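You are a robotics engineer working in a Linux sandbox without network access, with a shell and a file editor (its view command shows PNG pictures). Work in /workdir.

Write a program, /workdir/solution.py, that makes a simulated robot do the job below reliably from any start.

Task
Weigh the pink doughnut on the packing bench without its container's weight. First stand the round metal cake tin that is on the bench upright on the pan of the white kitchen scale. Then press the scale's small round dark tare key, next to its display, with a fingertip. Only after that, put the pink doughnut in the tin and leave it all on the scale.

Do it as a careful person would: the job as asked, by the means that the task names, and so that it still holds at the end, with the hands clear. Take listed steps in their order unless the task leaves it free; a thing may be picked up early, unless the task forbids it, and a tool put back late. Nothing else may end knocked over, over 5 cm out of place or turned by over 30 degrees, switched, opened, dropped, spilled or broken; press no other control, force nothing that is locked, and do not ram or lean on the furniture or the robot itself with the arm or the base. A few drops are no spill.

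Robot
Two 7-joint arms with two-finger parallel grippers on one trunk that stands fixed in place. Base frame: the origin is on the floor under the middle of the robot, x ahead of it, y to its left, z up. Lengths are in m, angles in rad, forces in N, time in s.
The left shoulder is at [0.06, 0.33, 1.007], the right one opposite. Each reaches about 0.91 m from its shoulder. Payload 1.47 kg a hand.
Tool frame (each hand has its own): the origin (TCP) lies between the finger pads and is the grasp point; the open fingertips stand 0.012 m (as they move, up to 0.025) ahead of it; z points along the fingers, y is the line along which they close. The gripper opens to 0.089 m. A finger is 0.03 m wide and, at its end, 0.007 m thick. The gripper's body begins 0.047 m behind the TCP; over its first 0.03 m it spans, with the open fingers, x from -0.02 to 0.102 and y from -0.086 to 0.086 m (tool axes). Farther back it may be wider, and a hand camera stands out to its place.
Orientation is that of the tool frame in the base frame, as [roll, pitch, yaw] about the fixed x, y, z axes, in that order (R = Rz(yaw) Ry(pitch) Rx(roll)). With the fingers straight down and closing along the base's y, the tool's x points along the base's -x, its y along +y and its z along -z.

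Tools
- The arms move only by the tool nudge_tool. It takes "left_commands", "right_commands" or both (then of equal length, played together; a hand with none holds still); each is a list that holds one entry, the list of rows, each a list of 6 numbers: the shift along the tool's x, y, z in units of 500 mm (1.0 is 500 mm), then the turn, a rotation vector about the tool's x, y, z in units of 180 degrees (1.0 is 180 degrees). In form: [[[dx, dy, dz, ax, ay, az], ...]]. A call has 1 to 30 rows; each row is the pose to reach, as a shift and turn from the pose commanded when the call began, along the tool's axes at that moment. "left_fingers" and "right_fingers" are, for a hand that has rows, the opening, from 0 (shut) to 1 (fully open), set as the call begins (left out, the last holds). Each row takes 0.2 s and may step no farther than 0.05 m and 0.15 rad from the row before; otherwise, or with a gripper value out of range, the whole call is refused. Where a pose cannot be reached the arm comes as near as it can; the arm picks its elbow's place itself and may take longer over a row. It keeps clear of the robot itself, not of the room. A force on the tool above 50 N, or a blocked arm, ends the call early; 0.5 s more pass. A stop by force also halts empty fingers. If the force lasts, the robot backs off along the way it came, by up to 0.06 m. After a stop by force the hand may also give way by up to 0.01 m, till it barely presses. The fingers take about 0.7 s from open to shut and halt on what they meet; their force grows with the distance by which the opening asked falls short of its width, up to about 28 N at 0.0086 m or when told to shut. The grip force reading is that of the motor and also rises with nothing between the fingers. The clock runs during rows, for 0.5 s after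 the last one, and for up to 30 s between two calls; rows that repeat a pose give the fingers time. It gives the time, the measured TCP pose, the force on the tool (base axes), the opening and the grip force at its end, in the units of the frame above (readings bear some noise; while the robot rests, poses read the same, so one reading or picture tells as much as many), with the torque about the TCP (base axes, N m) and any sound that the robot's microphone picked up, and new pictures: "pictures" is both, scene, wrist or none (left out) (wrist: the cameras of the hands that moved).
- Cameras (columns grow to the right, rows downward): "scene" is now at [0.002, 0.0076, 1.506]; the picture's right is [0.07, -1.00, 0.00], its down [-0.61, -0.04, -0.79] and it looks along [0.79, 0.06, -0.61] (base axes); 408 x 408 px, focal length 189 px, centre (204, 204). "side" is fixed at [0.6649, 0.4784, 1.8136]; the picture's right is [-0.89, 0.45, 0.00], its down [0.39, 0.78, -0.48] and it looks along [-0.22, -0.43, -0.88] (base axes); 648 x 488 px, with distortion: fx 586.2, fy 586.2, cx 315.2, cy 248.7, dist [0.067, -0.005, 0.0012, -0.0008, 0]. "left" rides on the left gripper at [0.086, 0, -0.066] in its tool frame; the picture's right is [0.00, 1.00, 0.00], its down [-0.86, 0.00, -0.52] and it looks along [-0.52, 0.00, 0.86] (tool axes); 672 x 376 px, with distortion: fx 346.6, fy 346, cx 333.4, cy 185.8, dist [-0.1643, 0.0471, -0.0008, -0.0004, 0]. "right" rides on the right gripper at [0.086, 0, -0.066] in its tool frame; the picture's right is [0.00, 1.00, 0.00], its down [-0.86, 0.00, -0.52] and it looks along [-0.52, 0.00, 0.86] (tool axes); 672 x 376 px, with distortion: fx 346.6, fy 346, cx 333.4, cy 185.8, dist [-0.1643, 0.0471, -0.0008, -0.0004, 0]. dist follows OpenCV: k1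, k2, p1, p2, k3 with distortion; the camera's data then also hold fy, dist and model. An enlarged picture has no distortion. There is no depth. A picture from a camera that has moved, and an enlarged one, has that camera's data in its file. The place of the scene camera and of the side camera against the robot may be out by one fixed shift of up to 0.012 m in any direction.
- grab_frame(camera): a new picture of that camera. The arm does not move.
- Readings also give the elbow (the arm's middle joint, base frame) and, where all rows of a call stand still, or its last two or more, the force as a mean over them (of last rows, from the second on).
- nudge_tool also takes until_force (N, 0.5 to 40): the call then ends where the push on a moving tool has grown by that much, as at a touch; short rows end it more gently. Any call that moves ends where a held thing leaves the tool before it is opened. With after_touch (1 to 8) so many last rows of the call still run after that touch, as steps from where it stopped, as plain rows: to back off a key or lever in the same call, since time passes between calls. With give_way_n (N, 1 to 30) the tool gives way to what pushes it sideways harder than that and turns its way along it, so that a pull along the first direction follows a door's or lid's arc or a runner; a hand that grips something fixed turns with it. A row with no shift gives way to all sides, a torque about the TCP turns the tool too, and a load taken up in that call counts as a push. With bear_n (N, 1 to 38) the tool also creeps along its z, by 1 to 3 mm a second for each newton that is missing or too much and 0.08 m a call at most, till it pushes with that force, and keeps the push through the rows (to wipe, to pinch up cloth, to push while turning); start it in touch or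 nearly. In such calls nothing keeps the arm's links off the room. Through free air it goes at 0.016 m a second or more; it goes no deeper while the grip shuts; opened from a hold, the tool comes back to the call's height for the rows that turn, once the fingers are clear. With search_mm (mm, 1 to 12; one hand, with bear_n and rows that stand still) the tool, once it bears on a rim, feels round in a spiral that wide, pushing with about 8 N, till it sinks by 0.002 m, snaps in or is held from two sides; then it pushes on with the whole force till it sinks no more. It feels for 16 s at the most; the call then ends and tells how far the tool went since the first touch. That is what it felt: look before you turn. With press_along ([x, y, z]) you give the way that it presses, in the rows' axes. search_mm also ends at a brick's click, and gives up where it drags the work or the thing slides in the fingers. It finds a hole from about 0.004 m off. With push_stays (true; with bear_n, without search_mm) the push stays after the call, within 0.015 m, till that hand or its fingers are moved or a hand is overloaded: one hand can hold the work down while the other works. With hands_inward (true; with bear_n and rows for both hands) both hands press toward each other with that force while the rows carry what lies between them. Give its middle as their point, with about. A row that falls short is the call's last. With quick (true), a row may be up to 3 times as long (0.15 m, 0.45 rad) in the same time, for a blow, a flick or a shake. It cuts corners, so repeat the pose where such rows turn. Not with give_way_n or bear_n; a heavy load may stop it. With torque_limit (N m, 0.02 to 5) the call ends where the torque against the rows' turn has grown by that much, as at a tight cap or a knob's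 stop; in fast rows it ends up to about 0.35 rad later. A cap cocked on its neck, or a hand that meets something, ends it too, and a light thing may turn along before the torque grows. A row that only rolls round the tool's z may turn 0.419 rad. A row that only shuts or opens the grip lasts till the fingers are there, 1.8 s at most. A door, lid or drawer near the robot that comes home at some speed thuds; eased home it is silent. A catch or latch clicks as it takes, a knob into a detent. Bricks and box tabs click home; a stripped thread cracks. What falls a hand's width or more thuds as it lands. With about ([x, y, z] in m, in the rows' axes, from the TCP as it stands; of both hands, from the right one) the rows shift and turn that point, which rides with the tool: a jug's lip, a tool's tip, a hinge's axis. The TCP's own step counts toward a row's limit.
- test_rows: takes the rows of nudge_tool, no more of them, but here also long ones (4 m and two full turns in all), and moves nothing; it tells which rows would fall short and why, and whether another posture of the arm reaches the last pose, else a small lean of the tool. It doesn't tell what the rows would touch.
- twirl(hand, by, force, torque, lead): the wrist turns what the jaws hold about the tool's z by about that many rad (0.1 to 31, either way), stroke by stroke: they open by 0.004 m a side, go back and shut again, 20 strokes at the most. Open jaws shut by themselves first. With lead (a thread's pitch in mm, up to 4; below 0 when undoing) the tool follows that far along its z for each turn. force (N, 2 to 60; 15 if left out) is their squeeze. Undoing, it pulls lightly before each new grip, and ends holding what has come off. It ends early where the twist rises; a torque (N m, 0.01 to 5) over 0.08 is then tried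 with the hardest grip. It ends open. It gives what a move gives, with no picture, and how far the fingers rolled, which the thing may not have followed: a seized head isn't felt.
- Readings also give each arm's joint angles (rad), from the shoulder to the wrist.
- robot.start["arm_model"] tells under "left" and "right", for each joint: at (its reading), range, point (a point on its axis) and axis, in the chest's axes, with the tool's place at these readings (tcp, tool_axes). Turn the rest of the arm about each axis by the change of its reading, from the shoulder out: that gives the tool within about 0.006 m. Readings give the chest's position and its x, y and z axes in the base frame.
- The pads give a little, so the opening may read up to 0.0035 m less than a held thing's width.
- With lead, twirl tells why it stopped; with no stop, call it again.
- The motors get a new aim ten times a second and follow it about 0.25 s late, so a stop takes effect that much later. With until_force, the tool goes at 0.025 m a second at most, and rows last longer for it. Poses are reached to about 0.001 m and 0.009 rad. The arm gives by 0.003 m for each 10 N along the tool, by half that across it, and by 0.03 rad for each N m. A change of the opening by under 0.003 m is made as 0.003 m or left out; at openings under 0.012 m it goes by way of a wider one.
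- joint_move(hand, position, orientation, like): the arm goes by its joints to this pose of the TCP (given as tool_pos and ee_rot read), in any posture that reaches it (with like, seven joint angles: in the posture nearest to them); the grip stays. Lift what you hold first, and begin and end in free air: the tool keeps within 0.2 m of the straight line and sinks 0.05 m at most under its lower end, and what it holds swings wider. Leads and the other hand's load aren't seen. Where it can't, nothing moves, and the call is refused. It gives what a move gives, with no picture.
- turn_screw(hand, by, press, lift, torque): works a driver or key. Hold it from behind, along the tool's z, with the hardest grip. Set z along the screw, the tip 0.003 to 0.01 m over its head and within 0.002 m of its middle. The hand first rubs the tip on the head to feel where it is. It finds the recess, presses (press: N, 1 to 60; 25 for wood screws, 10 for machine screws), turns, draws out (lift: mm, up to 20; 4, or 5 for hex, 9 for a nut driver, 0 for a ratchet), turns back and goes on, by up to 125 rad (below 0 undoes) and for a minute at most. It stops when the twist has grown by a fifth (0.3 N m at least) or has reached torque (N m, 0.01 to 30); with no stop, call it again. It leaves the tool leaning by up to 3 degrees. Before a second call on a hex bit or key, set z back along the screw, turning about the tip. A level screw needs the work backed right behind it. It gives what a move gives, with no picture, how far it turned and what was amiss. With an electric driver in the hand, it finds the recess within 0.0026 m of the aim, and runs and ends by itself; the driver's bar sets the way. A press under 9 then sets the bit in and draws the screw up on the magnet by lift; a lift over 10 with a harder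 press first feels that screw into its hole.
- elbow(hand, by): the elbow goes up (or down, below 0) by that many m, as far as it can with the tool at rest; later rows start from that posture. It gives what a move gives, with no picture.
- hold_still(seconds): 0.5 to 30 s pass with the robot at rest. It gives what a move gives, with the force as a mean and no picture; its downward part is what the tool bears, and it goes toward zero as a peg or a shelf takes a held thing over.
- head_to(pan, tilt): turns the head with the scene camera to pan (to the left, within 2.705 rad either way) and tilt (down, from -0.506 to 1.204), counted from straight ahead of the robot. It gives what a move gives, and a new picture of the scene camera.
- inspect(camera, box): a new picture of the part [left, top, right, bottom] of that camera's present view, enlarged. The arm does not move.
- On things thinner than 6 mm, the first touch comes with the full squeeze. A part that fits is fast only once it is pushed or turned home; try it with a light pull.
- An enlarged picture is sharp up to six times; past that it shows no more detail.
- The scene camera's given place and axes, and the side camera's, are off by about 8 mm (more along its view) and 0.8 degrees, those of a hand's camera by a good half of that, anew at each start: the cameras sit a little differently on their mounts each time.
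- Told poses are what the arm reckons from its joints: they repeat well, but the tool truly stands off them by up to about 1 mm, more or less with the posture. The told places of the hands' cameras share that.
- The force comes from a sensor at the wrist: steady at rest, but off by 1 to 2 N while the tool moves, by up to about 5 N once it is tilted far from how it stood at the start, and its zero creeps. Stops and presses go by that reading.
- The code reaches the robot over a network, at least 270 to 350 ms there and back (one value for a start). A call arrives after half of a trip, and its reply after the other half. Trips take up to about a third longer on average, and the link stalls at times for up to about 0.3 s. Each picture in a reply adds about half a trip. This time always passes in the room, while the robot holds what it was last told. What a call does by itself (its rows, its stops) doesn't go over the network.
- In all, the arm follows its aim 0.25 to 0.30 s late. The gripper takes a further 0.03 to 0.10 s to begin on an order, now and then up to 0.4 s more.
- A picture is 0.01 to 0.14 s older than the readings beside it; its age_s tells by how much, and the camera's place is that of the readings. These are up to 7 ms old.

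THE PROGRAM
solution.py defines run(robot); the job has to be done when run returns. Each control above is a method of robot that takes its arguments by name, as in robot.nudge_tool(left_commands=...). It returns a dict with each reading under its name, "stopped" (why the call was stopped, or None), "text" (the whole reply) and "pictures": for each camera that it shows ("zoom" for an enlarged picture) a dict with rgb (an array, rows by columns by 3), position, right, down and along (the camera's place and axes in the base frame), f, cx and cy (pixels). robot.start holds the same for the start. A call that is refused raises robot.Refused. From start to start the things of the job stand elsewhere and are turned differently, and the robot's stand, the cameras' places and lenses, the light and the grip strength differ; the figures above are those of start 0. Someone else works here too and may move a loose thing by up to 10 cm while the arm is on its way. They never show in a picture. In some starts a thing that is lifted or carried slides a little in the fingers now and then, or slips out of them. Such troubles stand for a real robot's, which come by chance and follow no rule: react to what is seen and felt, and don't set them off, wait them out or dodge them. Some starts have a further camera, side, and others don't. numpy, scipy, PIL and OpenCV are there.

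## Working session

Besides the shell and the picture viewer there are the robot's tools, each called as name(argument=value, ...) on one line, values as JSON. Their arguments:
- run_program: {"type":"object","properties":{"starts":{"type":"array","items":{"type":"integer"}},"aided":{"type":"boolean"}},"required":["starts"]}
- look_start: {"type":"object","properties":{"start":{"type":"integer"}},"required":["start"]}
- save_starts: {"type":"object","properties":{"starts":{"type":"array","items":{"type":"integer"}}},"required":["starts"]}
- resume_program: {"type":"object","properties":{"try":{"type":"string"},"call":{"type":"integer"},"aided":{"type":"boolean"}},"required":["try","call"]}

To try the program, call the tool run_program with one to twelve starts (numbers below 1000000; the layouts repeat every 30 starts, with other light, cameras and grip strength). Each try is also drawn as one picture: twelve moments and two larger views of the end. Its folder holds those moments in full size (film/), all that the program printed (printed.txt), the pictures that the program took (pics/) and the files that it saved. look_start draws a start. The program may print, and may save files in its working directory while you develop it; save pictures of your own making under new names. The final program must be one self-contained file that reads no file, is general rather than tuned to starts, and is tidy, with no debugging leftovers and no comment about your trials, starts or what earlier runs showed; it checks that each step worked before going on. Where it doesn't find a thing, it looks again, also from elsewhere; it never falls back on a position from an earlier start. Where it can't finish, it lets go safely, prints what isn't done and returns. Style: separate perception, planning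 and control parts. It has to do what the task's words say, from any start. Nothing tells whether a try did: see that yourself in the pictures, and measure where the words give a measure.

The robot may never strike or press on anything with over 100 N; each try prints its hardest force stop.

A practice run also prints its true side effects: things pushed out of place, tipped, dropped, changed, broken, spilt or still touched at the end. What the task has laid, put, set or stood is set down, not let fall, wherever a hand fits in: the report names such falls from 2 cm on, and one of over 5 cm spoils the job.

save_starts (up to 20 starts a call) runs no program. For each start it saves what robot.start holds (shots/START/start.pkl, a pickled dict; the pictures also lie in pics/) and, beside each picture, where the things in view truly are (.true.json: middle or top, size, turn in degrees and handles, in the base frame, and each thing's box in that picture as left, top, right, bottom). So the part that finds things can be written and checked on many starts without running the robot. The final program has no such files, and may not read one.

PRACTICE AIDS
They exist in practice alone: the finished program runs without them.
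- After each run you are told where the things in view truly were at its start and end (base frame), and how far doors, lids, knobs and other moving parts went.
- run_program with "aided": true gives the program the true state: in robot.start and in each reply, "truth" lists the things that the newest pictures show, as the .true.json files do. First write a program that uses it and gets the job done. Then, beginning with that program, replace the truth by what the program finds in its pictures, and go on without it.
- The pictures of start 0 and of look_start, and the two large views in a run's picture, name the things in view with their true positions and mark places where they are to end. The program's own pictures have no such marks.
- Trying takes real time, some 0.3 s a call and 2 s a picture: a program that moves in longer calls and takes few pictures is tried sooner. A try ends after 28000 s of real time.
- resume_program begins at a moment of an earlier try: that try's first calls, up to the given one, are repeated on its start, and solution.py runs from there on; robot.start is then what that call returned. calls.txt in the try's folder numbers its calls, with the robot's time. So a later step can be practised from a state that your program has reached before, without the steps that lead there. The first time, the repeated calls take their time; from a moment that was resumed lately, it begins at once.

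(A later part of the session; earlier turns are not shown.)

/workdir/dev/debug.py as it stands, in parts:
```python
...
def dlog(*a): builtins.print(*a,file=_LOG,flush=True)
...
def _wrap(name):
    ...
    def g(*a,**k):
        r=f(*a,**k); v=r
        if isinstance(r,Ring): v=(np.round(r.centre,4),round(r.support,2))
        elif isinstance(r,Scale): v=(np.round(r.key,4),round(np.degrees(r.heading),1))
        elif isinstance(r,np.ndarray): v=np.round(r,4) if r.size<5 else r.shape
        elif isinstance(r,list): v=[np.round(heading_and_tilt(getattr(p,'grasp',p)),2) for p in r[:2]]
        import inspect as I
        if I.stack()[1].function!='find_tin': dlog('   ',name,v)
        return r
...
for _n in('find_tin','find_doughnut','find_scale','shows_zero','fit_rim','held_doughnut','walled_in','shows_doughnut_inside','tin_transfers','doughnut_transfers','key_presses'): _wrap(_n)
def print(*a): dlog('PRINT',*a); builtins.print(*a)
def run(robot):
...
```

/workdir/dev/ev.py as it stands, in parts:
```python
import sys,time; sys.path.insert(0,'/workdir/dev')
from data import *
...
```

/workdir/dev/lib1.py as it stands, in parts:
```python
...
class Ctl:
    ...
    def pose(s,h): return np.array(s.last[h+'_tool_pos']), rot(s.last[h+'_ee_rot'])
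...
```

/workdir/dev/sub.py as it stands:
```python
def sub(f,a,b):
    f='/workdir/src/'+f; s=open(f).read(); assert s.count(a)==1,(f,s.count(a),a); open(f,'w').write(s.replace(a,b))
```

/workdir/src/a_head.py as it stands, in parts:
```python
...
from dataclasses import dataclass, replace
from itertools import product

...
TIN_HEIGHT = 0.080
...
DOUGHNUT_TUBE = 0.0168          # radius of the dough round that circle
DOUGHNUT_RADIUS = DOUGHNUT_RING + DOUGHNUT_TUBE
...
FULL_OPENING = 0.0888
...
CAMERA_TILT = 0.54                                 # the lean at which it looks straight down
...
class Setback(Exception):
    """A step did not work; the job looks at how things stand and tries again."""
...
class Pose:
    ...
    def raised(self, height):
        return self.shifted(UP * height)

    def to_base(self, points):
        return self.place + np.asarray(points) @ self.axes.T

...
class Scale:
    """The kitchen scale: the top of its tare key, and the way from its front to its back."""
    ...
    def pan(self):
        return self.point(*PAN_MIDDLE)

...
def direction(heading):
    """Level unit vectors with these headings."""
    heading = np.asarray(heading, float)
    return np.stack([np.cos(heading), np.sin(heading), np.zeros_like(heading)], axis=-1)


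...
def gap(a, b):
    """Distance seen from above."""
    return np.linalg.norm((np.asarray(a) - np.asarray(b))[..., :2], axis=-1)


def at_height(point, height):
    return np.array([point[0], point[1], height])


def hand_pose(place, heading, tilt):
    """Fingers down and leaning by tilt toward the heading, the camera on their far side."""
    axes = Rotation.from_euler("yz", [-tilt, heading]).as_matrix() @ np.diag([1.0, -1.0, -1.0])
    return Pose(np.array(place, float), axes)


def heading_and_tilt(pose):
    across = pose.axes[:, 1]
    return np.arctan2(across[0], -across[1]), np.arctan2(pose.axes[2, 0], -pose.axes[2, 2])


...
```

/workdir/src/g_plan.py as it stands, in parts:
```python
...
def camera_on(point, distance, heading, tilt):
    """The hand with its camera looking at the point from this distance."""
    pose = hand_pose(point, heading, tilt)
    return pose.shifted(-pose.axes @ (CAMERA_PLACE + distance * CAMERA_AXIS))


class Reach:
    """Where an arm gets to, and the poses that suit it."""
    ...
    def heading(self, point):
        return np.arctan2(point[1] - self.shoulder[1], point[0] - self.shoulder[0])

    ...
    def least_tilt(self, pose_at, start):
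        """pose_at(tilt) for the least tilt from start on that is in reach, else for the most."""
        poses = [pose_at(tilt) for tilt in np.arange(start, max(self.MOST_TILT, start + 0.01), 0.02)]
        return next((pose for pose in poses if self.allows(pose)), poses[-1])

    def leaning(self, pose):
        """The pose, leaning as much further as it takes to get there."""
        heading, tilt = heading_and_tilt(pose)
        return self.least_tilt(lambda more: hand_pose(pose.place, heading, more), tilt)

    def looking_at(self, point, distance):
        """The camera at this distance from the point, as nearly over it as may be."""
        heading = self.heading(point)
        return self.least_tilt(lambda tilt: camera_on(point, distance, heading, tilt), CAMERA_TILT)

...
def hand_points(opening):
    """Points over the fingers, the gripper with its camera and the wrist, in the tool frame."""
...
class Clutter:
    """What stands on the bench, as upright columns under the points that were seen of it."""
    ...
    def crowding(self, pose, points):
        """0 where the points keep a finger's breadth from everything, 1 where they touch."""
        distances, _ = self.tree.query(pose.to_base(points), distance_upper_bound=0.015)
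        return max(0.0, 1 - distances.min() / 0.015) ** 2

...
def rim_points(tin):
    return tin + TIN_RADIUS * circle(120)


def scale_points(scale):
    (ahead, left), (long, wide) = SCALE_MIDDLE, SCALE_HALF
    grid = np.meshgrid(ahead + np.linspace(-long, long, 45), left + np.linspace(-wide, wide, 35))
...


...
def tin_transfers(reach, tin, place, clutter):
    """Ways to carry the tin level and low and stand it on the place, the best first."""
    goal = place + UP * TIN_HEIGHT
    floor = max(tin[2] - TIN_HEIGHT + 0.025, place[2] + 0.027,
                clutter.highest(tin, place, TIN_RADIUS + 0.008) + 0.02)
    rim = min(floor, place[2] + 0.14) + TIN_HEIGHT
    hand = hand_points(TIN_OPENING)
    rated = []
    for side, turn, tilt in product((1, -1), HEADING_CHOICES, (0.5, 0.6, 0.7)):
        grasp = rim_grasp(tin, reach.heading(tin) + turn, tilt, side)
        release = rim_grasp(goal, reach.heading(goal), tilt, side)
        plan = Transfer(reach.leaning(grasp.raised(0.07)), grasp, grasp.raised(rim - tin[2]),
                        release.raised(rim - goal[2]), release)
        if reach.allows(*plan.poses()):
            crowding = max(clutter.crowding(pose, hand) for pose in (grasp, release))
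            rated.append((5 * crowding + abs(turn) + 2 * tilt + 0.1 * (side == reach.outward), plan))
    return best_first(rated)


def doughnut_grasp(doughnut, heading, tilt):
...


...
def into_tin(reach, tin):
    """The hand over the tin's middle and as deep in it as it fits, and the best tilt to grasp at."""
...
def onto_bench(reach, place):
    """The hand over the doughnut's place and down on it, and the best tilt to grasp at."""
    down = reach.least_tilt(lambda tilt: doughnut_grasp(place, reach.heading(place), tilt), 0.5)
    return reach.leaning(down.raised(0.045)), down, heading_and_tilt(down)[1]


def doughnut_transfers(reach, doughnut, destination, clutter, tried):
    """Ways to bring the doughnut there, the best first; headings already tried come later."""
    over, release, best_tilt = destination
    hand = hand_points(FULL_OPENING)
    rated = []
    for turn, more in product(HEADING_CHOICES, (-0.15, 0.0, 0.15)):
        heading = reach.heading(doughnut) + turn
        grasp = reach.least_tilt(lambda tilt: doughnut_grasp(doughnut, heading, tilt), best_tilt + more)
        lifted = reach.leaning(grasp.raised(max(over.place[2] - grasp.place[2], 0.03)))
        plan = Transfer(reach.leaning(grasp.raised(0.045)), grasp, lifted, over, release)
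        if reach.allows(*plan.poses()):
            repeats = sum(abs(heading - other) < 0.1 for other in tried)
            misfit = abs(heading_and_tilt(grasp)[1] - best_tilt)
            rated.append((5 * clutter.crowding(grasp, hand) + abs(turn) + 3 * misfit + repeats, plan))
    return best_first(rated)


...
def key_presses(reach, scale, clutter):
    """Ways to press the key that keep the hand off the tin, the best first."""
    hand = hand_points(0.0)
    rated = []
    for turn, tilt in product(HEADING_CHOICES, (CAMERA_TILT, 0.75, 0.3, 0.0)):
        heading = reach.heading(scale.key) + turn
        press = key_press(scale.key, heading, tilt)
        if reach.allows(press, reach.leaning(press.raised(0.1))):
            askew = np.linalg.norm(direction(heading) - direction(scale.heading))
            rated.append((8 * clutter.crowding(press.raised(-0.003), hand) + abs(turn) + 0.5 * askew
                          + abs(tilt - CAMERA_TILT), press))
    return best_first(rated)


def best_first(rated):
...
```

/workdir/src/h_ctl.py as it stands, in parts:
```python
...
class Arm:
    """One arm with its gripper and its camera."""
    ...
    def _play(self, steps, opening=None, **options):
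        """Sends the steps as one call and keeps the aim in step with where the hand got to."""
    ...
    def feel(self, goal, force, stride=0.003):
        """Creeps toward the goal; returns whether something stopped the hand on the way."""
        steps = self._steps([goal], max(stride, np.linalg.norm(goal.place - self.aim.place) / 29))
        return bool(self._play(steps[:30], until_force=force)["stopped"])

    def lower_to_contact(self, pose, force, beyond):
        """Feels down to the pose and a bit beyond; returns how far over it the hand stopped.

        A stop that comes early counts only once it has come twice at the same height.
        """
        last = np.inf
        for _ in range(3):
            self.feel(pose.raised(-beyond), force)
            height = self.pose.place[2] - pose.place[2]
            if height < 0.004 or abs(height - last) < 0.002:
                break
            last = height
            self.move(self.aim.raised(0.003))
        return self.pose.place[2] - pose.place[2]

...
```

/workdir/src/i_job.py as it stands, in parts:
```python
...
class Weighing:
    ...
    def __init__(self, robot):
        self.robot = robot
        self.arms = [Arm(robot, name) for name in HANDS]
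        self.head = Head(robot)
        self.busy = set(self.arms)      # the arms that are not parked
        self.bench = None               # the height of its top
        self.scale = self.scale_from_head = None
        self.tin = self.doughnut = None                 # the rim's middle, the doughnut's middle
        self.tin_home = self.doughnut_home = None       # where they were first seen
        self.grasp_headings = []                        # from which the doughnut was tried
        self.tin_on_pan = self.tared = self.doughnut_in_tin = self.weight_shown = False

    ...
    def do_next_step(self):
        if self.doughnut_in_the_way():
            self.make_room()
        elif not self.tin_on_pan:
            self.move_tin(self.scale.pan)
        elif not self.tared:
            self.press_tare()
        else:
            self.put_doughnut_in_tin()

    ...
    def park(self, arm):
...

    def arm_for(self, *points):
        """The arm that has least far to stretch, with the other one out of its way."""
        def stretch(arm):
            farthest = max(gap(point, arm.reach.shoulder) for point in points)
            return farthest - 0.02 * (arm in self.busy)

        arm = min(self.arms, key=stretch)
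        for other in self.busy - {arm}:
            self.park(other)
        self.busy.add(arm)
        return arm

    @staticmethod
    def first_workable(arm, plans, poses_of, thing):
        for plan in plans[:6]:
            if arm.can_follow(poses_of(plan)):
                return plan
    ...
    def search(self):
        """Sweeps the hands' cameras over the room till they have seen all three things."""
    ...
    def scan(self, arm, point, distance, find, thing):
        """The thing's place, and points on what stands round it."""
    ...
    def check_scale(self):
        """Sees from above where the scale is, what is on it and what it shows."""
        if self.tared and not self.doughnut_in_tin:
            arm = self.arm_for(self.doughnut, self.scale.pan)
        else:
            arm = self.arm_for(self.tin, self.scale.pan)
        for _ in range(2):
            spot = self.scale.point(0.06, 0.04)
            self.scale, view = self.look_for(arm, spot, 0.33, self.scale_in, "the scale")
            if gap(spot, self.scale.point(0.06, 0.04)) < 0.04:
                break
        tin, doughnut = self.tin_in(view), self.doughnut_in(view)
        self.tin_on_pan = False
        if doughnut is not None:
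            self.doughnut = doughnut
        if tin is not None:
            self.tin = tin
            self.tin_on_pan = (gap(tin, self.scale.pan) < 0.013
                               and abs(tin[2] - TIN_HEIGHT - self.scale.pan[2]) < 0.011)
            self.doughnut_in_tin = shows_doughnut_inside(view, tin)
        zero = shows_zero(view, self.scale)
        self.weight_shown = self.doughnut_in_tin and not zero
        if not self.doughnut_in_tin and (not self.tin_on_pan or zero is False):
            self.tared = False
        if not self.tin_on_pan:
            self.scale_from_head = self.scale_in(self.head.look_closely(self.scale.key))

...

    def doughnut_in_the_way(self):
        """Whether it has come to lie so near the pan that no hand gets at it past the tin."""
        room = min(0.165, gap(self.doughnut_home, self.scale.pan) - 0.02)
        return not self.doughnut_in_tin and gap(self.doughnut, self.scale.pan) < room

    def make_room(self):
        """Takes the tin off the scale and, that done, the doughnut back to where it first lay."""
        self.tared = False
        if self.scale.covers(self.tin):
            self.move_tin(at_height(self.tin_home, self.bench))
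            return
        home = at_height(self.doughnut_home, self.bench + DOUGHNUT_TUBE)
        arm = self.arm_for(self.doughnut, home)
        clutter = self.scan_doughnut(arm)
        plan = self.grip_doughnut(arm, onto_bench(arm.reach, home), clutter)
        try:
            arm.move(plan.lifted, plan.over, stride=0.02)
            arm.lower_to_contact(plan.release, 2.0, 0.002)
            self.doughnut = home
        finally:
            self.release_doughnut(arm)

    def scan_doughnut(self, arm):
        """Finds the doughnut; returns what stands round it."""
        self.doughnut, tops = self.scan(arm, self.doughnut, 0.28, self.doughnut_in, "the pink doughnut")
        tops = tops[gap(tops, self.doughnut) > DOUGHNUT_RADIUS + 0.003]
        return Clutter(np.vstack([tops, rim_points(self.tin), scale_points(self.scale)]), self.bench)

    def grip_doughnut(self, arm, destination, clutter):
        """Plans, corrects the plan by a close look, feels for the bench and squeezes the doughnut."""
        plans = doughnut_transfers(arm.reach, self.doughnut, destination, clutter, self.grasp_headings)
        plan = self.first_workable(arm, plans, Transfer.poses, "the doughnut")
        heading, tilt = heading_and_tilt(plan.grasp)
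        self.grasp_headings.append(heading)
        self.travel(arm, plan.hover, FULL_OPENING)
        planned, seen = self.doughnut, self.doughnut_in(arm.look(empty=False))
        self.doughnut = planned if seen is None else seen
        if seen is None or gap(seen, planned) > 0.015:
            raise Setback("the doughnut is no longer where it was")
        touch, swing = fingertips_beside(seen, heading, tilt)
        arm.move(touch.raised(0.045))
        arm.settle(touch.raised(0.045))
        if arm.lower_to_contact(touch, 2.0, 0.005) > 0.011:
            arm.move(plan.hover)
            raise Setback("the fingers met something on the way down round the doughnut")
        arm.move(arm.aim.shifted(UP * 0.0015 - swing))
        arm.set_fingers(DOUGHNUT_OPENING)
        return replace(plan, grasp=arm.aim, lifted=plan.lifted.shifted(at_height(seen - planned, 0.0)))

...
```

```bash
cd /workdir; cat dev/grips.py; python dev/grips.py 016;python dev/grips.py 017; python dev/grips.py 018; for r in 016_start13 018_start43 016_start20 016_start12; do echo $r; grep -E "##|doughnut_transfers|grip_doughnut" runs/$r/log.txt | grep -v pic | cut -c1-140 | sed -n '1,3p;/doughnut_transfers/,$p' | head -12; done
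```

```text
import sys,glob,re,ast
for r in sorted(sum((glob.glob('/workdir/runs/'+a+'_*') for a in sys.argv[1:]),[])):
    L=open(r+'/log.txt').read().split('\n'); out=[]; 
    for i,l in enumerate(L):
        if re.match(r'\d+ \d',l) and ('set_fingers<grip_tin' in l or 'move<carry_tin' in l): out.append(re.search(r'w (\S+)',l).group(1)[4:])
        if 'hanging_tin' in l and '##' in L[i+1]: v=ast.literal_eval(L[i+1][L[i+1].index('('):]); out.append(f't{v[1]}')
        if 'look_past' in l and 'pic' in l and '## doughnut' in L[i+1]:
            v=ast.literal_eval(L[i+1][L[i+1].index('('):]); p=ast.literal_eval(re.search(r'\[.*?\]',L[i-1]).group(0)); out.append('d'+str([round((a-b)*1000) for a,b in zip(v[0],p)]).replace(' ','')+f'{round((v[3]-v[0][2])*1000)}')
        if 'feel<carry_doughnut' in l: out.append('IN'+re.search(r', (\S+)\] F',l).group(1)+('S' if 'stopped' in l else ''))
    print(r.split('/')[-1][4:],' '.join(out))
start10 96 96 t1 96 t1 d[4,-2,-14]19 d[-4,2,-17]32 IN0.9183
start12 7 7 t0 7 t1 d[1,-2,-15]18 d[-4,2,-19]29 IN0.9186
start13 92 92 t0 92 t1 d[10,1,-15]20 d[-5,-1,-19]43 IN0.92
start14 92 92 t1 92 t1 d[6,-2,-16]19 d[-4,1,-19]34 IN0.917
start15 96 92 t4 92 t6 d[6,-2,-15]19 d[-3,1,-19]33 IN0.9194
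start16 84 84 t1 84 t1 d[3,0,-16]19 d[-3,1,-18]28 IN0.9177
start17 97 97 t1 97 t1 d[8,-4,-17]21 d[-2,-1,-23]35 IN0.9239
start18 93 93 t1 8 t4 d[5,-2,-17]19 d[-4,1,-20]33 IN0.919
start19 93 93 t1 93 t1 d[3,3,-15]18 d[-4,-1,-18]33 IN0.9188
start20  76 76 t0 76 t0 d[5,-1,-14]19 d[-2,0,-19]32 IN0.921
start21 84 8 t2 67 t6 67 d[5,-2,-16]20 d[-5,0,-18]33 IN0.9207
start3 91 91 t1 91 t1 d[6,0,-16]19 d[-4,2,-19]34 IN0.9176
start22 92 92 t1 92 t1 97 97 t1 97 t1 d[4,-2,-18]19 d[-3,4,-19]33 IN0.92
start23  96 96 t1 96 t1 d[5,-3,-15]19 d[-5,0,-19]33 IN0.9173
start24 87 87 t1 87 t2 d[4,-2,-16]19 d[-5,2,-20]33 IN0.9197
start25 91 91 t1 91 t1 d[5,1,-16]19 d[-4,3,-18]34 IN0.9157
start26 79 79 t0 72 t5 72 d[5,-2,-13]19 d[-4,2,-19]34 IN0.9184
start27 92 92 t1 92 t1 d[5,-2,-18]20 d[-4,3,-21]34 IN0.918
start28 92 92 t1 92 t1 d[7,-3,-17]20 d[-2,-1,-20]32 IN0.9218
start29 92 92 t1 92 t1 d[5,1,-16]20 d[-4,2,-19]34 IN0.9179
start30 92 92 t0 92 t1 d[6,-1,-16]19 d[-3,2,-20]33 IN0.9181
start31 96 96 t1 96 t1 96 96 96 t0 96 t1 d[5,-2,-16]19 d[-2,2,-18]32 IN0.9204
start32 92 92 t1 84 t3 d[6,4,-17]19 d[-3,-1,-20]35 IN0.9177
start33 92 92 t1 92 t1 d[5,-2,-16]19 d[-5,1,-20]34 IN0.916
start101 79 79 t1 79 t1 d[5,-1,-16]20 d[-4,3,-18]34 d[-2,2,-16]32
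start1013 81 81 t1 81 t1 d[5,-2,-17]18 d[-5,2,-20]33 d[-4,2,-17]30
start205 92 92 t1 92 t1 d[5,-1,-16]19 d[-4,3,-19]35 d[-3,2,-15]31
start306 91 91 t1 91 t1 d[6,-2,-17]21 d[-2,0,-22]33 d[-1,1,-18]32
start407 96 96 t1 96 t1 d[8,-3,-17]22 d[0,-1,-21]34 d[0,-1,-18]33
start43 92 92 t1 92 t1 d[10,-1,-14]19 d[-5,-1,-18]42 d[-5,-2,-12]41
start508 91 91 t1 75 t5 d[7,-2,-16]20 d[-1,1,-20]33 d[-2,1,-18]32
start609 92 92 t1 92 t0 89 89 t1 89 t1 d[5,-1,-15]19 d[-4,3,-18]33 d[-4,2,-17]31
start710 88 88 t1 88 t1 d[6,-2,-17]19 d[-2,1,-18]31 d[-3,2,-17]30
start72 72 72 t0 72 t0 d[2,-3,-15]18 d[-4,2,-19]33 d[-4,2,-16]30
start811 96 96 t1 96 t1 d[5,-1,-16]20 d[-3,2,-19]33 d[-3,3,-16]31
start912 71 71 t0 71 t1 d[3,-4,-17]19 d[-5,1,-19]34 d[-4,1,-16]31
016_start13
   ## round cake tin ([0.77, -0.38, 0.89], 0, 0.0, None)
   ## doughnut ([0.87, 0.01, 0.866], None, None, 0.883)
   ## kitchen scale ([0.69, -0.11, 0.859], 0, -90.0, None)
    doughnut_transfers [array([-0.1 ,  1.06]), array([-0.1 ,  1.06])]
53 89.1 r move<travel<grip_doughnut 8 [0.8646, 0.0106, 0.9197] F [0.0, -0.1, -0.1] w 0.0887   
55 90.9 r move<grip_doughnut<put_doughnut_in_tin 1 [0.8679, 0.0099, 0.9043] F [-0.3, -0.4, -0.3] w 0.0887   
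56 91.9 r move<settle<grip_doughnut 1 [0.8681, 0.0097, 0.9052] F [0.0, -0.5, -0.1] w 0.0887   
57 95.7 r feel<lower_to_contact<grip_doughnut 14 [0.8681, 0.0108, 0.8695] F [-0.4, -0.8, 0.3] w 0.0887 stopped in row 14 (right hand): the f
58 97.5 r move<grip_doughnut<put_doughnut_in_tin 1 [0.8633, 0.0121, 0.8736] F [0.1, -0.7, 0.0] w 0.0887   
59 99.3 r set_fingers<grip_doughnut<put_doughnut_in_tin 3 [0.8633, 0.0119, 0.8738] F [-0.2, -0.2, 0.2] w 0.074   
   ## doughnut ([0.874, 0.011, 0.994], None, None, 1.014)
   ## doughnut ([0.706, -0.107, 0.99], None, None, 1.033)
018_start43
   ## round cake tin ([0.77, -0.38, 0.89], 0, 0.0, None)
   ## doughnut ([0.87, 0.01, 0.866], None, None, 0.883)
   ## kitchen scale ([0.69, -0.11, 0.859], 0, -90.0, None)
    doughnut_transfers [array([-0.1 ,  1.05]), array([-0.1 ,  1.06])]
53 92.2 r move<travel<grip_doughnut 8 [0.8633, 0.0117, 0.9188] F [0.5, -0.5, -0.1] w 0.0889   
55 94.1 r move<grip_doughnut<put_doughnut_in_tin 1 [0.8672, 0.0102, 0.9049] F [-0.2, -0.3, -0.5] w 0.0889   
56 95.4 r move<settle<grip_doughnut 1 [0.8676, 0.0114, 0.9066] F [0.1, -0.2, 0.0] w 0.0889   
57 99.3 r feel<lower_to_contact<grip_doughnut 14 [0.8684, 0.0102, 0.8693] F [0.1, -0.9, 0.7] w 0.0889 stopped in row 14 (right hand): the fo
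58 100.5 r move<grip_doughnut<put_doughnut_in_tin 1 [0.8633, 0.0112, 0.8729] F [0.4, -0.1, -0.3] w 0.0889   
59 102.4 r set_fingers<grip_doughnut<put_doughnut_in_tin 3 [0.8628, 0.0111, 0.8739] F [-0.1, -0.3, 0.1] w 0.0737   
   ## doughnut ([0.873, 0.01, 0.994], None, None, 1.013)
   ## doughnut ([0.704, -0.11, 0.99], None, None, 1.032)
016_start20
   ## round cake tin ([0.77, -0.23, 0.89], 0, 0.0, None)
   ## doughnut ([0.87, 0.16, 0.866], None, None, 0.883)
   ## kitchen scale ([0.69, 0.04, 0.859], 0, -90.0, None)
    doughnut_transfers [array([-0.21,  0.61]), array([-0.36,  0.61])]
71 124.9 l move<travel<grip_doughnut 5 [0.8676, 0.1581, 0.92] F [-0.2, -0.6, -1.2] w 0.0888   
73 126.5 l move<grip_doughnut<put_doughnut_in_tin 1 [0.8706, 0.1598, 0.9064] F [0.6, -0.8, -0.8] w 0.0888   
74 128.4 l move<settle<grip_doughnut 1 [0.8691, 0.1612, 0.9004] F [0.5, -0.6, -1.3] w 0.0888   
75 131.9 l feel<lower_to_contact<grip_doughnut 13 [0.8697, 0.1606, 0.8686] F [0.3, -0.5, -0.7] w 0.0888 stopped in row 13 (left hand): the f
76 132.9 l move<grip_doughnut<put_doughnut_in_tin 1 [0.8668, 0.161, 0.8738] F [0.6, -0.7, -1.6] w 0.0888   
77 134.8 l set_fingers<grip_doughnut<put_doughnut_in_tin 3 [0.8667, 0.161, 0.8746] F [0.3, -0.8, -0.9] w 0.0742   
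   ## doughnut ([0.872, 0.16, 0.994], None, None, 1.013)
   ## doughnut ([0.704, 0.038, 0.991], None, None, 1.023)
016_start12
   ## round cake tin ([0.276, -0.742, 0.89], 0, -45.0, None)
   ## doughnut ([0.622, -0.537, 0.866], None, None, 0.883)
   ## kitchen scale ([0.41, -0.495, 0.859], 0, -135.0, None)
    doughnut_transfers [array([-0.85,  0.4 ]), array([-0.05,  0.55])]
69 136.2 r move<travel<grip_doughnut 7 [0.6225, -0.5354, 0.9206] F [0.1, -0.3, -0.1] w 0.0889   
71 138.1 r move<grip_doughnut<put_doughnut_in_tin 1 [0.6245, -0.5377, 0.9024] F [0.2, 0.5, -0.1] w 0.0889   
72 139.2 r move<settle<grip_doughnut 1 [0.6233, -0.5393, 0.9023] F [0.3, 0.1, -0.4] w 0.0889   
73 143.0 r feel<lower_to_contact<grip_doughnut 14 [0.6232, -0.5392, 0.8675] F [0.3, -0.3, 0.9] w 0.0889 stopped in row 14 (right hand): the 
74 144.1 r move<grip_doughnut<put_doughnut_in_tin 1 [0.6217, -0.5373, 0.874] F [0.7, -0.1, -0.2] w 0.0889   
75 146.1 r set_fingers<grip_doughnut<put_doughnut_in_tin 3 [0.622, -0.5371, 0.8743] F [0.7, 0.0, 0.5] w 0.0737   
   ## doughnut ([0.623, -0.539, 0.993], None, None, 1.011)
   ## doughnut ([0.42, -0.505, 0.989], None, None, 1.018)
```

```bash
cd /workdir; cat > dev/a1.py <<'E'
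import sys,glob,re,ast,pickle; sys.path.insert(0,'/workdir')
import numpy as np, importlib.util
src=''.join(open(f).read() for f in sorted(glob.glob('/workdir/src/*.py'))); import types; M=types.ModuleType('M'); sys.modules['M']=M; exec(src,M.__dict__)
from M import *
M.best_first=lambda r: sorted(r,key=lambda p:p[0])
seen={}
for r in sorted(glob.glob('/workdir/runs/01[4-8]_*')):
    n=int(r.split('start')[1])%30
    try: L=open(r+'/log.txt').read()
    except: continue
    try:
        d=ast.literal_eval(re.search(r'## doughnut (.*)',L).group(1)); s=ast.literal_eval(re.search(r'## kitchen scale (.*)',L).group(1))
    except Exception as e: continue
    used=re.findall(r'\d+ [\d.]+ (\w) set_fingers<grip_dough',L)
    seen[n]=(d,s,used)
for n,(d,s,used) in sorted(seen.items()):
    h=np.radians(s[2]+90); mid=np.array(s[0]); key=at_height(mid-0.086*direction(h)-0.055*direction(h+np.pi/2),0.871)
    sc=Scale(key,h); tin=at_height(sc.pan,0.948); dn=np.array(d[0])
    cl=Clutter(np.vstack([rim_points(tin),scale_points(sc)]),0.85); out=[]
    for y in(0.33,-0.33):
        R=Reach(np.array([0.06,y,1.007])); dest=into_tin(R,tin); P=M.doughnut_transfers(R,dn,dest,cl,[])
        if P:
            p=P[0][1]; dist=cl.tree.query(p.grasp.to_base(hand_points(FULL_OPENING)))[0].min()
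            out.append(f'r{P[0][0]:.2f} in{heading_and_tilt(dest[1])[1]:.2f} g{heading_and_tilt(p.grasp)[1]:.2f} cl{dist*1000:3.0f} s{max(gap(dn,R.shoulder),gap(tin,R.shoulder)):.3f}')
        else: out.append('-'*33)
    print(n,np.round(dn[:2],2),f'{gap(dn,sc.pan):.3f}',' | '.join(out),''.join(used))
E
python dev/a1.py
```

```text
0 [0.77 0.11] 0.202 r0.00 in0.00 g0.55 cl 28 s0.743 | r0.00 in0.00 g0.55 cl 31 s0.835 l
1 [0.77 0.06] 0.202 r0.00 in0.00 g0.55 cl 26 s0.760 | r0.00 in0.00 g0.55 cl 30 s0.810 l
2 [0.77 0.01] 0.202 r0.00 in0.04 g0.59 cl 23 s0.779 | r0.00 in0.00 g0.55 cl 28 s0.787 r
3 [0.77 0.11] 0.202 r0.00 in0.00 g0.55 cl 28 s0.743 | r0.00 in0.00 g0.55 cl 31 s0.835 l
6 [0.87 0.11] 0.202 r0.00 in0.14 g0.69 cl 22 s0.839 | --------------------------------- l
9 [0.77 0.11] 0.202 r0.00 in0.00 g0.55 cl 28 s0.743 | r0.00 in0.00 g0.55 cl 31 s0.835 l
10 [0.77 0.06] 0.202 r0.00 in0.00 g0.55 cl 26 s0.760 | r0.00 in0.00 g0.55 cl 30 s0.810 l
11 [0.77 0.16] 0.202 r0.00 in0.00 g0.55 cl 30 s0.730 | r1.14 in0.00 g0.71 cl 10 s0.863 l
12 [ 0.62 -0.54] 0.201 --------------------------------- | r0.00 in0.00 g0.55 cl 28 s0.599 r
13 [0.87 0.01] 0.202 r0.15 in0.36 g0.91 cl 15 s0.871 | r2.20 in0.00 g1.05 cl 12 s0.878 r
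14 [0.77 0.11] 0.202 r0.00 in0.00 g0.55 cl 28 s0.743 | r0.00 in0.00 g0.55 cl 31 s0.835 l
15 [0.77 0.06] 0.202 r0.00 in0.00 g0.55 cl 26 s0.760 | r0.00 in0.00 g0.55 cl 30 s0.810 l
16 [0.77 0.16] 0.202 r0.00 in0.00 g0.55 cl 30 s0.730 | r1.14 in0.00 g0.71 cl 10 s0.863 l
17 [0.87 0.06] 0.202 r0.00 in0.24 g0.79 cl 16 s0.854 | --------------------------------- l
18 [0.82 0.11] 0.202 r0.00 in0.00 g0.55 cl 28 s0.791 | r4.10 in0.00 g0.83 cl  3 s0.878 l
19 [0.77 0.01] 0.202 r0.00 in0.04 g0.59 cl 23 s0.779 | r0.00 in0.00 g0.55 cl 28 s0.787 r
20 [0.87 0.16] 0.202 r0.00 in0.06 g0.61 cl 28 s0.828 | --------------------------------- l
21 [0.77 0.16] 0.202 r0.00 in0.00 g0.55 cl 30 s0.730 | r1.14 in0.00 g0.71 cl 10 s0.863 l
22 [0.77 0.11] 0.202 r0.00 in0.00 g0.55 cl 28 s0.743 | r0.00 in0.00 g0.55 cl 31 s0.835 l
23 [0.77 0.11] 0.202 r0.00 in0.00 g0.55 cl 28 s0.743 | r0.00 in0.00 g0.55 cl 31 s0.835 l
24 [0.77 0.11] 0.202 r0.00 in0.00 g0.55 cl 28 s0.743 | r0.00 in0.00 g0.55 cl 31 s0.835 l
25 [0.77 0.11] 0.202 r0.00 in0.00 g0.55 cl 28 s0.743 | r0.00 in0.00 g0.55 cl 31 s0.835 l
26 [0.77 0.16] 0.202 r0.00 in0.00 g0.55 cl 30 s0.730 | r1.14 in0.00 g0.71 cl 10 s0.863 l
27 [0.77 0.11] 0.202 r0.00 in0.00 g0.55 cl 28 s0.743 | r0.00 in0.00 g0.55 cl 31 s0.835 l
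28 [0.87 0.11] 0.202 r0.00 in0.14 g0.69 cl 22 s0.839 | --------------------------------- l
29 [0.77 0.11] 0.202 r0.00 in0.00 g0.55 cl 28 s0.743 | r0.00 in0.00 g0.55 cl 31 s0.835 l
```

```bash
cd /workdir; cat > dev/a2.py <<'E'
import glob,re,ast,numpy as np
E=[]
for r in sorted(glob.glob('/workdir/runs/01[5-8]_*')):
    L=open(r+'/log.txt').read().split('\n'); pic=None; t=None
    for l in L:
        if ' pic ' in l: pic=l.split('_',1)[1]
        if '## doughnut' in l and t is None: t=np.array(ast.literal_eval(l[l.index('('):])[0])
        m=re.match(r'\s+find_doughnut \[(.*)\]',l)
        if m and t is not None:
            p=np.array(m.group(1).split(),float); e=np.linalg.norm((p-t)[:2])
            if e<0.1: E.append((pic,e,p[2]-t[2]))
for k in set(e[0] for e in E):
    v=np.array([e[1:] for e in E if e[0]==k]); print(k,len(v),np.round(np.percentile(v[:,0],[50,90,100])*1000,1),np.round(np.percentile(v[:,1],[0,50,100])*1000,1))
E
python dev/a2.py; cat dev/sub.py dev/brief.py
```

```text
search 118 [ 8.6 18.9 37.1] [-24.9  -6.8  15.1]
scan 37 [1.4 2.  3.2] [-0.8  0.6  1.8]
look_for 38 [4.5 5.5 7.8] [-6.2 -2.4  1.4]
grip_doughnut 37 [0.8 1.5 2.3] [0.3 1.4 3.1]
def sub(f,a,b):
    f='/workdir/src/'+f; s=open(f).read(); assert s.count(a)==1,(f,s.count(a),a); open(f,'w').write(s.replace(a,b))
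import sys,glob,re
for r in sorted(glob.glob('/workdir/runs/'+sys.argv[1]+'_*')):
    try: L=open(r+'/log.txt').read().split('\n')
    except Exception: print(r,'no log'); continue
    calls=[l for l in L if re.match(r'\d+ \d',l)]
    print(r.split('/')[-1],calls[-1].split()[:2],L[-2][:12],'|',' | '.join(l[6:150] for l in L if l.startswith(('PRINT','EXC')) and 'Done: the' not in l))
    for l in calls:
        if 'stopped' in l and 'as much as was asked' not in l or ('stopped' in l and 'lower_to' not in l): print('      ',l[:260])
```

```bash
cd /workdir; cp -r src /tmp/src_v2; cd dev; cat > /tmp/ed.py <<'E'
import sys; sys.path.insert(0,'/workdir/dev')
from sub import sub
J='i_job.py'; P='g_plan.py'; C='h_ctl.py'
# planners return rated ways
sub(P,'''    """Ways to carry the tin level and low and stand it on the place, the best first."""''','''    """(cost, way) for ways to carry the tin level and low and stand it on the place."""''')
sub(P,'''            rated.append((5 * crowding + abs(turn) + 2 * tilt + 0.1 * (side == reach.outward), plan))
    return best_first(rated)''','''            cost = 5 * crowding + abs(turn) + 2 * tilt + 0.1 * (side == reach.outward)
            rated.append((cost, plan))
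    return rated''')
sub(P,'''    """Ways to bring the doughnut there, the best first; headings already tried come later."""''','''    """(cost, way) for ways to bring the doughnut there; headings already tried cost more."""''')
sub(P,'''        grasp = reach.least_tilt(lambda tilt: doughnut_grasp(doughnut, heading, tilt), best_tilt + more)
''','''        grasp = reach.least_tilt(partial(doughnut_grasp, doughnut, heading), best_tilt + more)
''')
sub(P,'''            rated.append((5 * clutter.crowding(grasp, hand) + abs(turn) + 3 * misfit + repeats, plan))
    return best_first(rated)''','''            cost = 5 * clutter.crowding(grasp, hand) + abs(turn) + 3 * misfit + repeats
            rated.append((cost, plan))
    return rated''')
sub(P,'''    """Ways to press the key that keep the hand off the tin, the best first."""''','''    """(cost, pose) for ways to press the key that keep the hand off the tin."""''')
sub(P,'''            rated.append((8 * clutter.crowding(press.raised(-0.003), hand) + abs(turn) + 0.5 * askew
                          + abs(tilt - CAMERA_TILT), press))
    return best_first(rated)''','''            crowding = clutter.crowding(press.raised(-0.003), hand)
            rated.append((8 * crowding + abs(turn) + 0.5 * askew + abs(tilt - CAMERA_TILT), press))
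    return rated''')
sub(P,'''    down = reach.least_tilt(lambda tilt: doughnut_grasp(place, reach.heading(place), tilt), 0.5)''','''    down = reach.least_tilt(partial(doughnut_grasp, place, reach.heading(place)), 0.5)''')
sub(P,'''        return self.least_tilt(lambda more: hand_pose(pose.place, heading, more), tilt)''','''        return self.least_tilt(partial(hand_pose, pose.place, heading), tilt)''')
sub(P,'''        heading = self.heading(point)
        return self.least_tilt(lambda tilt: camera_on(point, distance, heading, tilt), CAMERA_TILT)''','''        pose_at = partial(camera_on, point, distance, self.heading(point))
        return self.least_tilt(pose_at, CAMERA_TILT)''')
sub('a_head.py','from itertools import product','from functools import partial\nfrom itertools import product')

sub(J,'''    def arm_for(self, *points):
        """The arm that has least far to stretch, with the other one out of its way."""
        def stretch(arm):
            farthest = max(gap(point, arm.reach.shoulder) for point in points)
            return farthest - 0.02 * (arm in self.busy)

        arm = min(self.arms, key=stretch)
        for other in self.busy - {arm}:
            self.park(other)
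        self.busy.add(arm)
        return arm

    @staticmethod
    def first_workable(arm, plans, poses_of, thing):
        for plan in plans[:6]:
''','''    def arm_for(self, *points, handicap=lambda arm: 0.0):
        """The arm that has least far to stretch, with the other one out of its way."""
        def stretch(arm):
            farthest = max(gap(point, arm.reach.shoulder) for point in points)
            return farthest + handicap(arm) - 0.02 * (arm in self.busy)

        arm = min(self.arms, key=stretch)
        for other in self.busy - {arm}:
            self.park(other)
        self.busy.add(arm)
        return arm

    def arm_for_doughnut(self):
        """As arm_for, but rather not an arm that has to lean over the tin to get there."""
        tin = at_height(self.scale.pan, self.scale.pan[2] + TIN_HEIGHT)
        doughnut = at_height(self.doughnut, self.bench + DOUGHNUT_TUBE)
        clutter = Clutter(rim_points(tin), self.bench)

        def handicap(arm):
            rated = doughnut_transfers(arm.reach, doughnut, into_tin(arm.reach, tin), clutter, [])
            return 0.1 * min((cost for cost, _ in rated), default=10.0)

        return self.arm_for(doughnut, tin, handicap=handicap)

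    @staticmethod
    def first_workable(arm, rated, poses_of, thing):
        for plan in best_first(rated)[:6]:
''')
sub(J,'''            arm = self.arm_for(self.doughnut, self.scale.pan)
        else:''','''            arm = self.arm_for_doughnut()
        else:''')
sub(J,'''        arm = self.arm_for(self.doughnut, self.scale.pan)
        tin = at_height(self.tin, self.scale.pan[2] + TIN_HEIGHT)
        clutter = self.scan_doughnut(arm)
        if self.doughnut_in_the_way():
            raise Setback("the doughnut lies too close to the tin")
''','''        arm = self.arm_for_doughnut()
        tin = at_height(self.tin, self.scale.pan[2] + TIN_HEIGHT)
        clutter = self.scan_doughnut(arm)
        if self.cramped:
            raise Setback("the doughnut lies too close to the tin")
        if not self.grasp_headings:
            self.doughnut_home = self.doughnut
''')
sub(J,'''    def doughnut_in_the_way(self):
        """Whether it has come to lie so near the pan that no hand gets at it past the tin."""
        room = min(0.165, gap(self.doughnut_home, self.scale.pan) - 0.02)
        return not self.doughnut_in_tin and gap(self.doughnut, self.scale.pan) < room
''','''    def note_doughnut(self, place):
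        """Keeps its place, and whether it has come so near the pan that the tin bars the hand."""
        self.doughnut = place
        room = min(0.18, gap(self.doughnut_home, self.scale.pan) - 0.02)
        self.cramped = self.cramped or gap(place, self.scale.pan) < room
''')
sub(J,'''        if self.doughnut_in_the_way():
            self.make_room()''','''        if self.cramped and not self.doughnut_in_tin:
            self.make_room()''')
sub(J,'''            self.doughnut = home
        finally:''','''            self.doughnut, self.cramped = home, False
        finally:''')
sub(J,'''        self.doughnut, tops = self.scan(arm, self.doughnut, 0.28, self.doughnut_in, "the pink doughnut")
        tops = tops[gap(tops, self.doughnut) > DOUGHNUT_RADIUS + 0.003]
        return Clutter(np.vstack([tops, rim_points(self.tin), scale_points(self.scale)]), self.bench)
''','''        found, tops = self.scan(arm, self.doughnut, 0.28, self.doughnut_in, "the pink doughnut")
        self.note_doughnut(found)
        tops = tops[gap(tops, found) > DOUGHNUT_RADIUS + 0.003]
        tops = np.vstack([tops, rim_points(self.tin), scale_points(self.scale)])
        return Clutter(tops, self.bench)
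''')
sub(J,'''        if doughnut is not None:
            self.doughnut = doughnut
        if tin''','''        if doughnut is not None:
            self.note_doughnut(doughnut)
        if tin''')
sub(J,'''        self.tin_on_pan = self.tared =''','''        self.cramped = False                            # the doughnut lies too near the pan
        self.tin_on_pan = self.tared =''')
sub(J,'''        if arm.lower_to_contact(touch, 2.0, 0.005) > 0.011:''','''        if arm.lower_to_contact(touch, 2.0, 0.005) > 0.006:''')
sub(C,'''        """Creeps toward the goal; returns whether something stopped the hand on the way."""''','''        """Creeps toward the goal; returns what stopped the hand on the way, if anything did."""''')
sub(C,'''        return bool(self._play(steps[:30], until_force=force)["stopped"])''','''        return self._play(steps[:30], until_force=force)["stopped"] or ""''')
sub(C,'''        A stop that comes early counts only once it has come twice at the same height.''','''        A touch that comes early counts only once it has come twice at the same height.''')
sub(C,'''            self.feel(pose.raised(-beyond), force)
            height = self.pose.place[2] - pose.place[2]
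            if height < 0.004 or abs(height - last) < 0.002:''','''            blocked = "blocked" in self.feel(pose.raised(-beyond), force)
            height = self.pose.place[2] - pose.place[2]
            if blocked or height < 0.004 or abs(height - last) < 0.002:''')
E
python /tmp/ed.py; cd ..; python - <<'E'
s=open('/workdir/dev/debug.py').read()
s=s.replace("v=[np.round(heading_and_tilt(getattr(p,'grasp',p)),2) for p in r[:2]]","v=[(round(c,2),*np.round(heading_and_tilt(getattr(p,'grasp',p)),2).tolist()) for c,p in sorted(r,key=lambda q:q[0])[:2]]")
s=s.replace("def print(*a)","""_ltc=Arm.lower_to_contact
def lower_to_contact(s,*a):
    import inspect as I
    h=_ltc(s,*a); dlog('    contact',I.stack()[1].function,round(h*1000,1)); return h
Arm.lower_to_contact=lower_to_contact
def print(*a)""")
open('/workdir/dev/debug.py','w').write(s)
E
dev/build.sh debug; grep -h "as much as was asked" runs/020_start13/log.txt | head -1; grep -h "blocked" runs/020_start13/log.txt | head -1
```

```text
1481 solution.py
31 52.1 r feel<lower_to_contact<move_tin 20 [0.7271, -0.1711, 0.9373] F [0.1, -0.1, -0.2] w 0.0092 stopped in row 14 (right hand): the force on the tool changed by as much as was asked; the commanded pose now lies on the row's line, as far along as the tool got  
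176 289.2 r feel<lower_to_contact<grip_doughnut 17 [0.8829, 0.0152, 0.9298] F [-0.4, -0.7, -0.1] w 0.0887 stopped in row 14 (right hand): the arm was blocked (forearm on something outside); the commanded pose is now the measured one  
```

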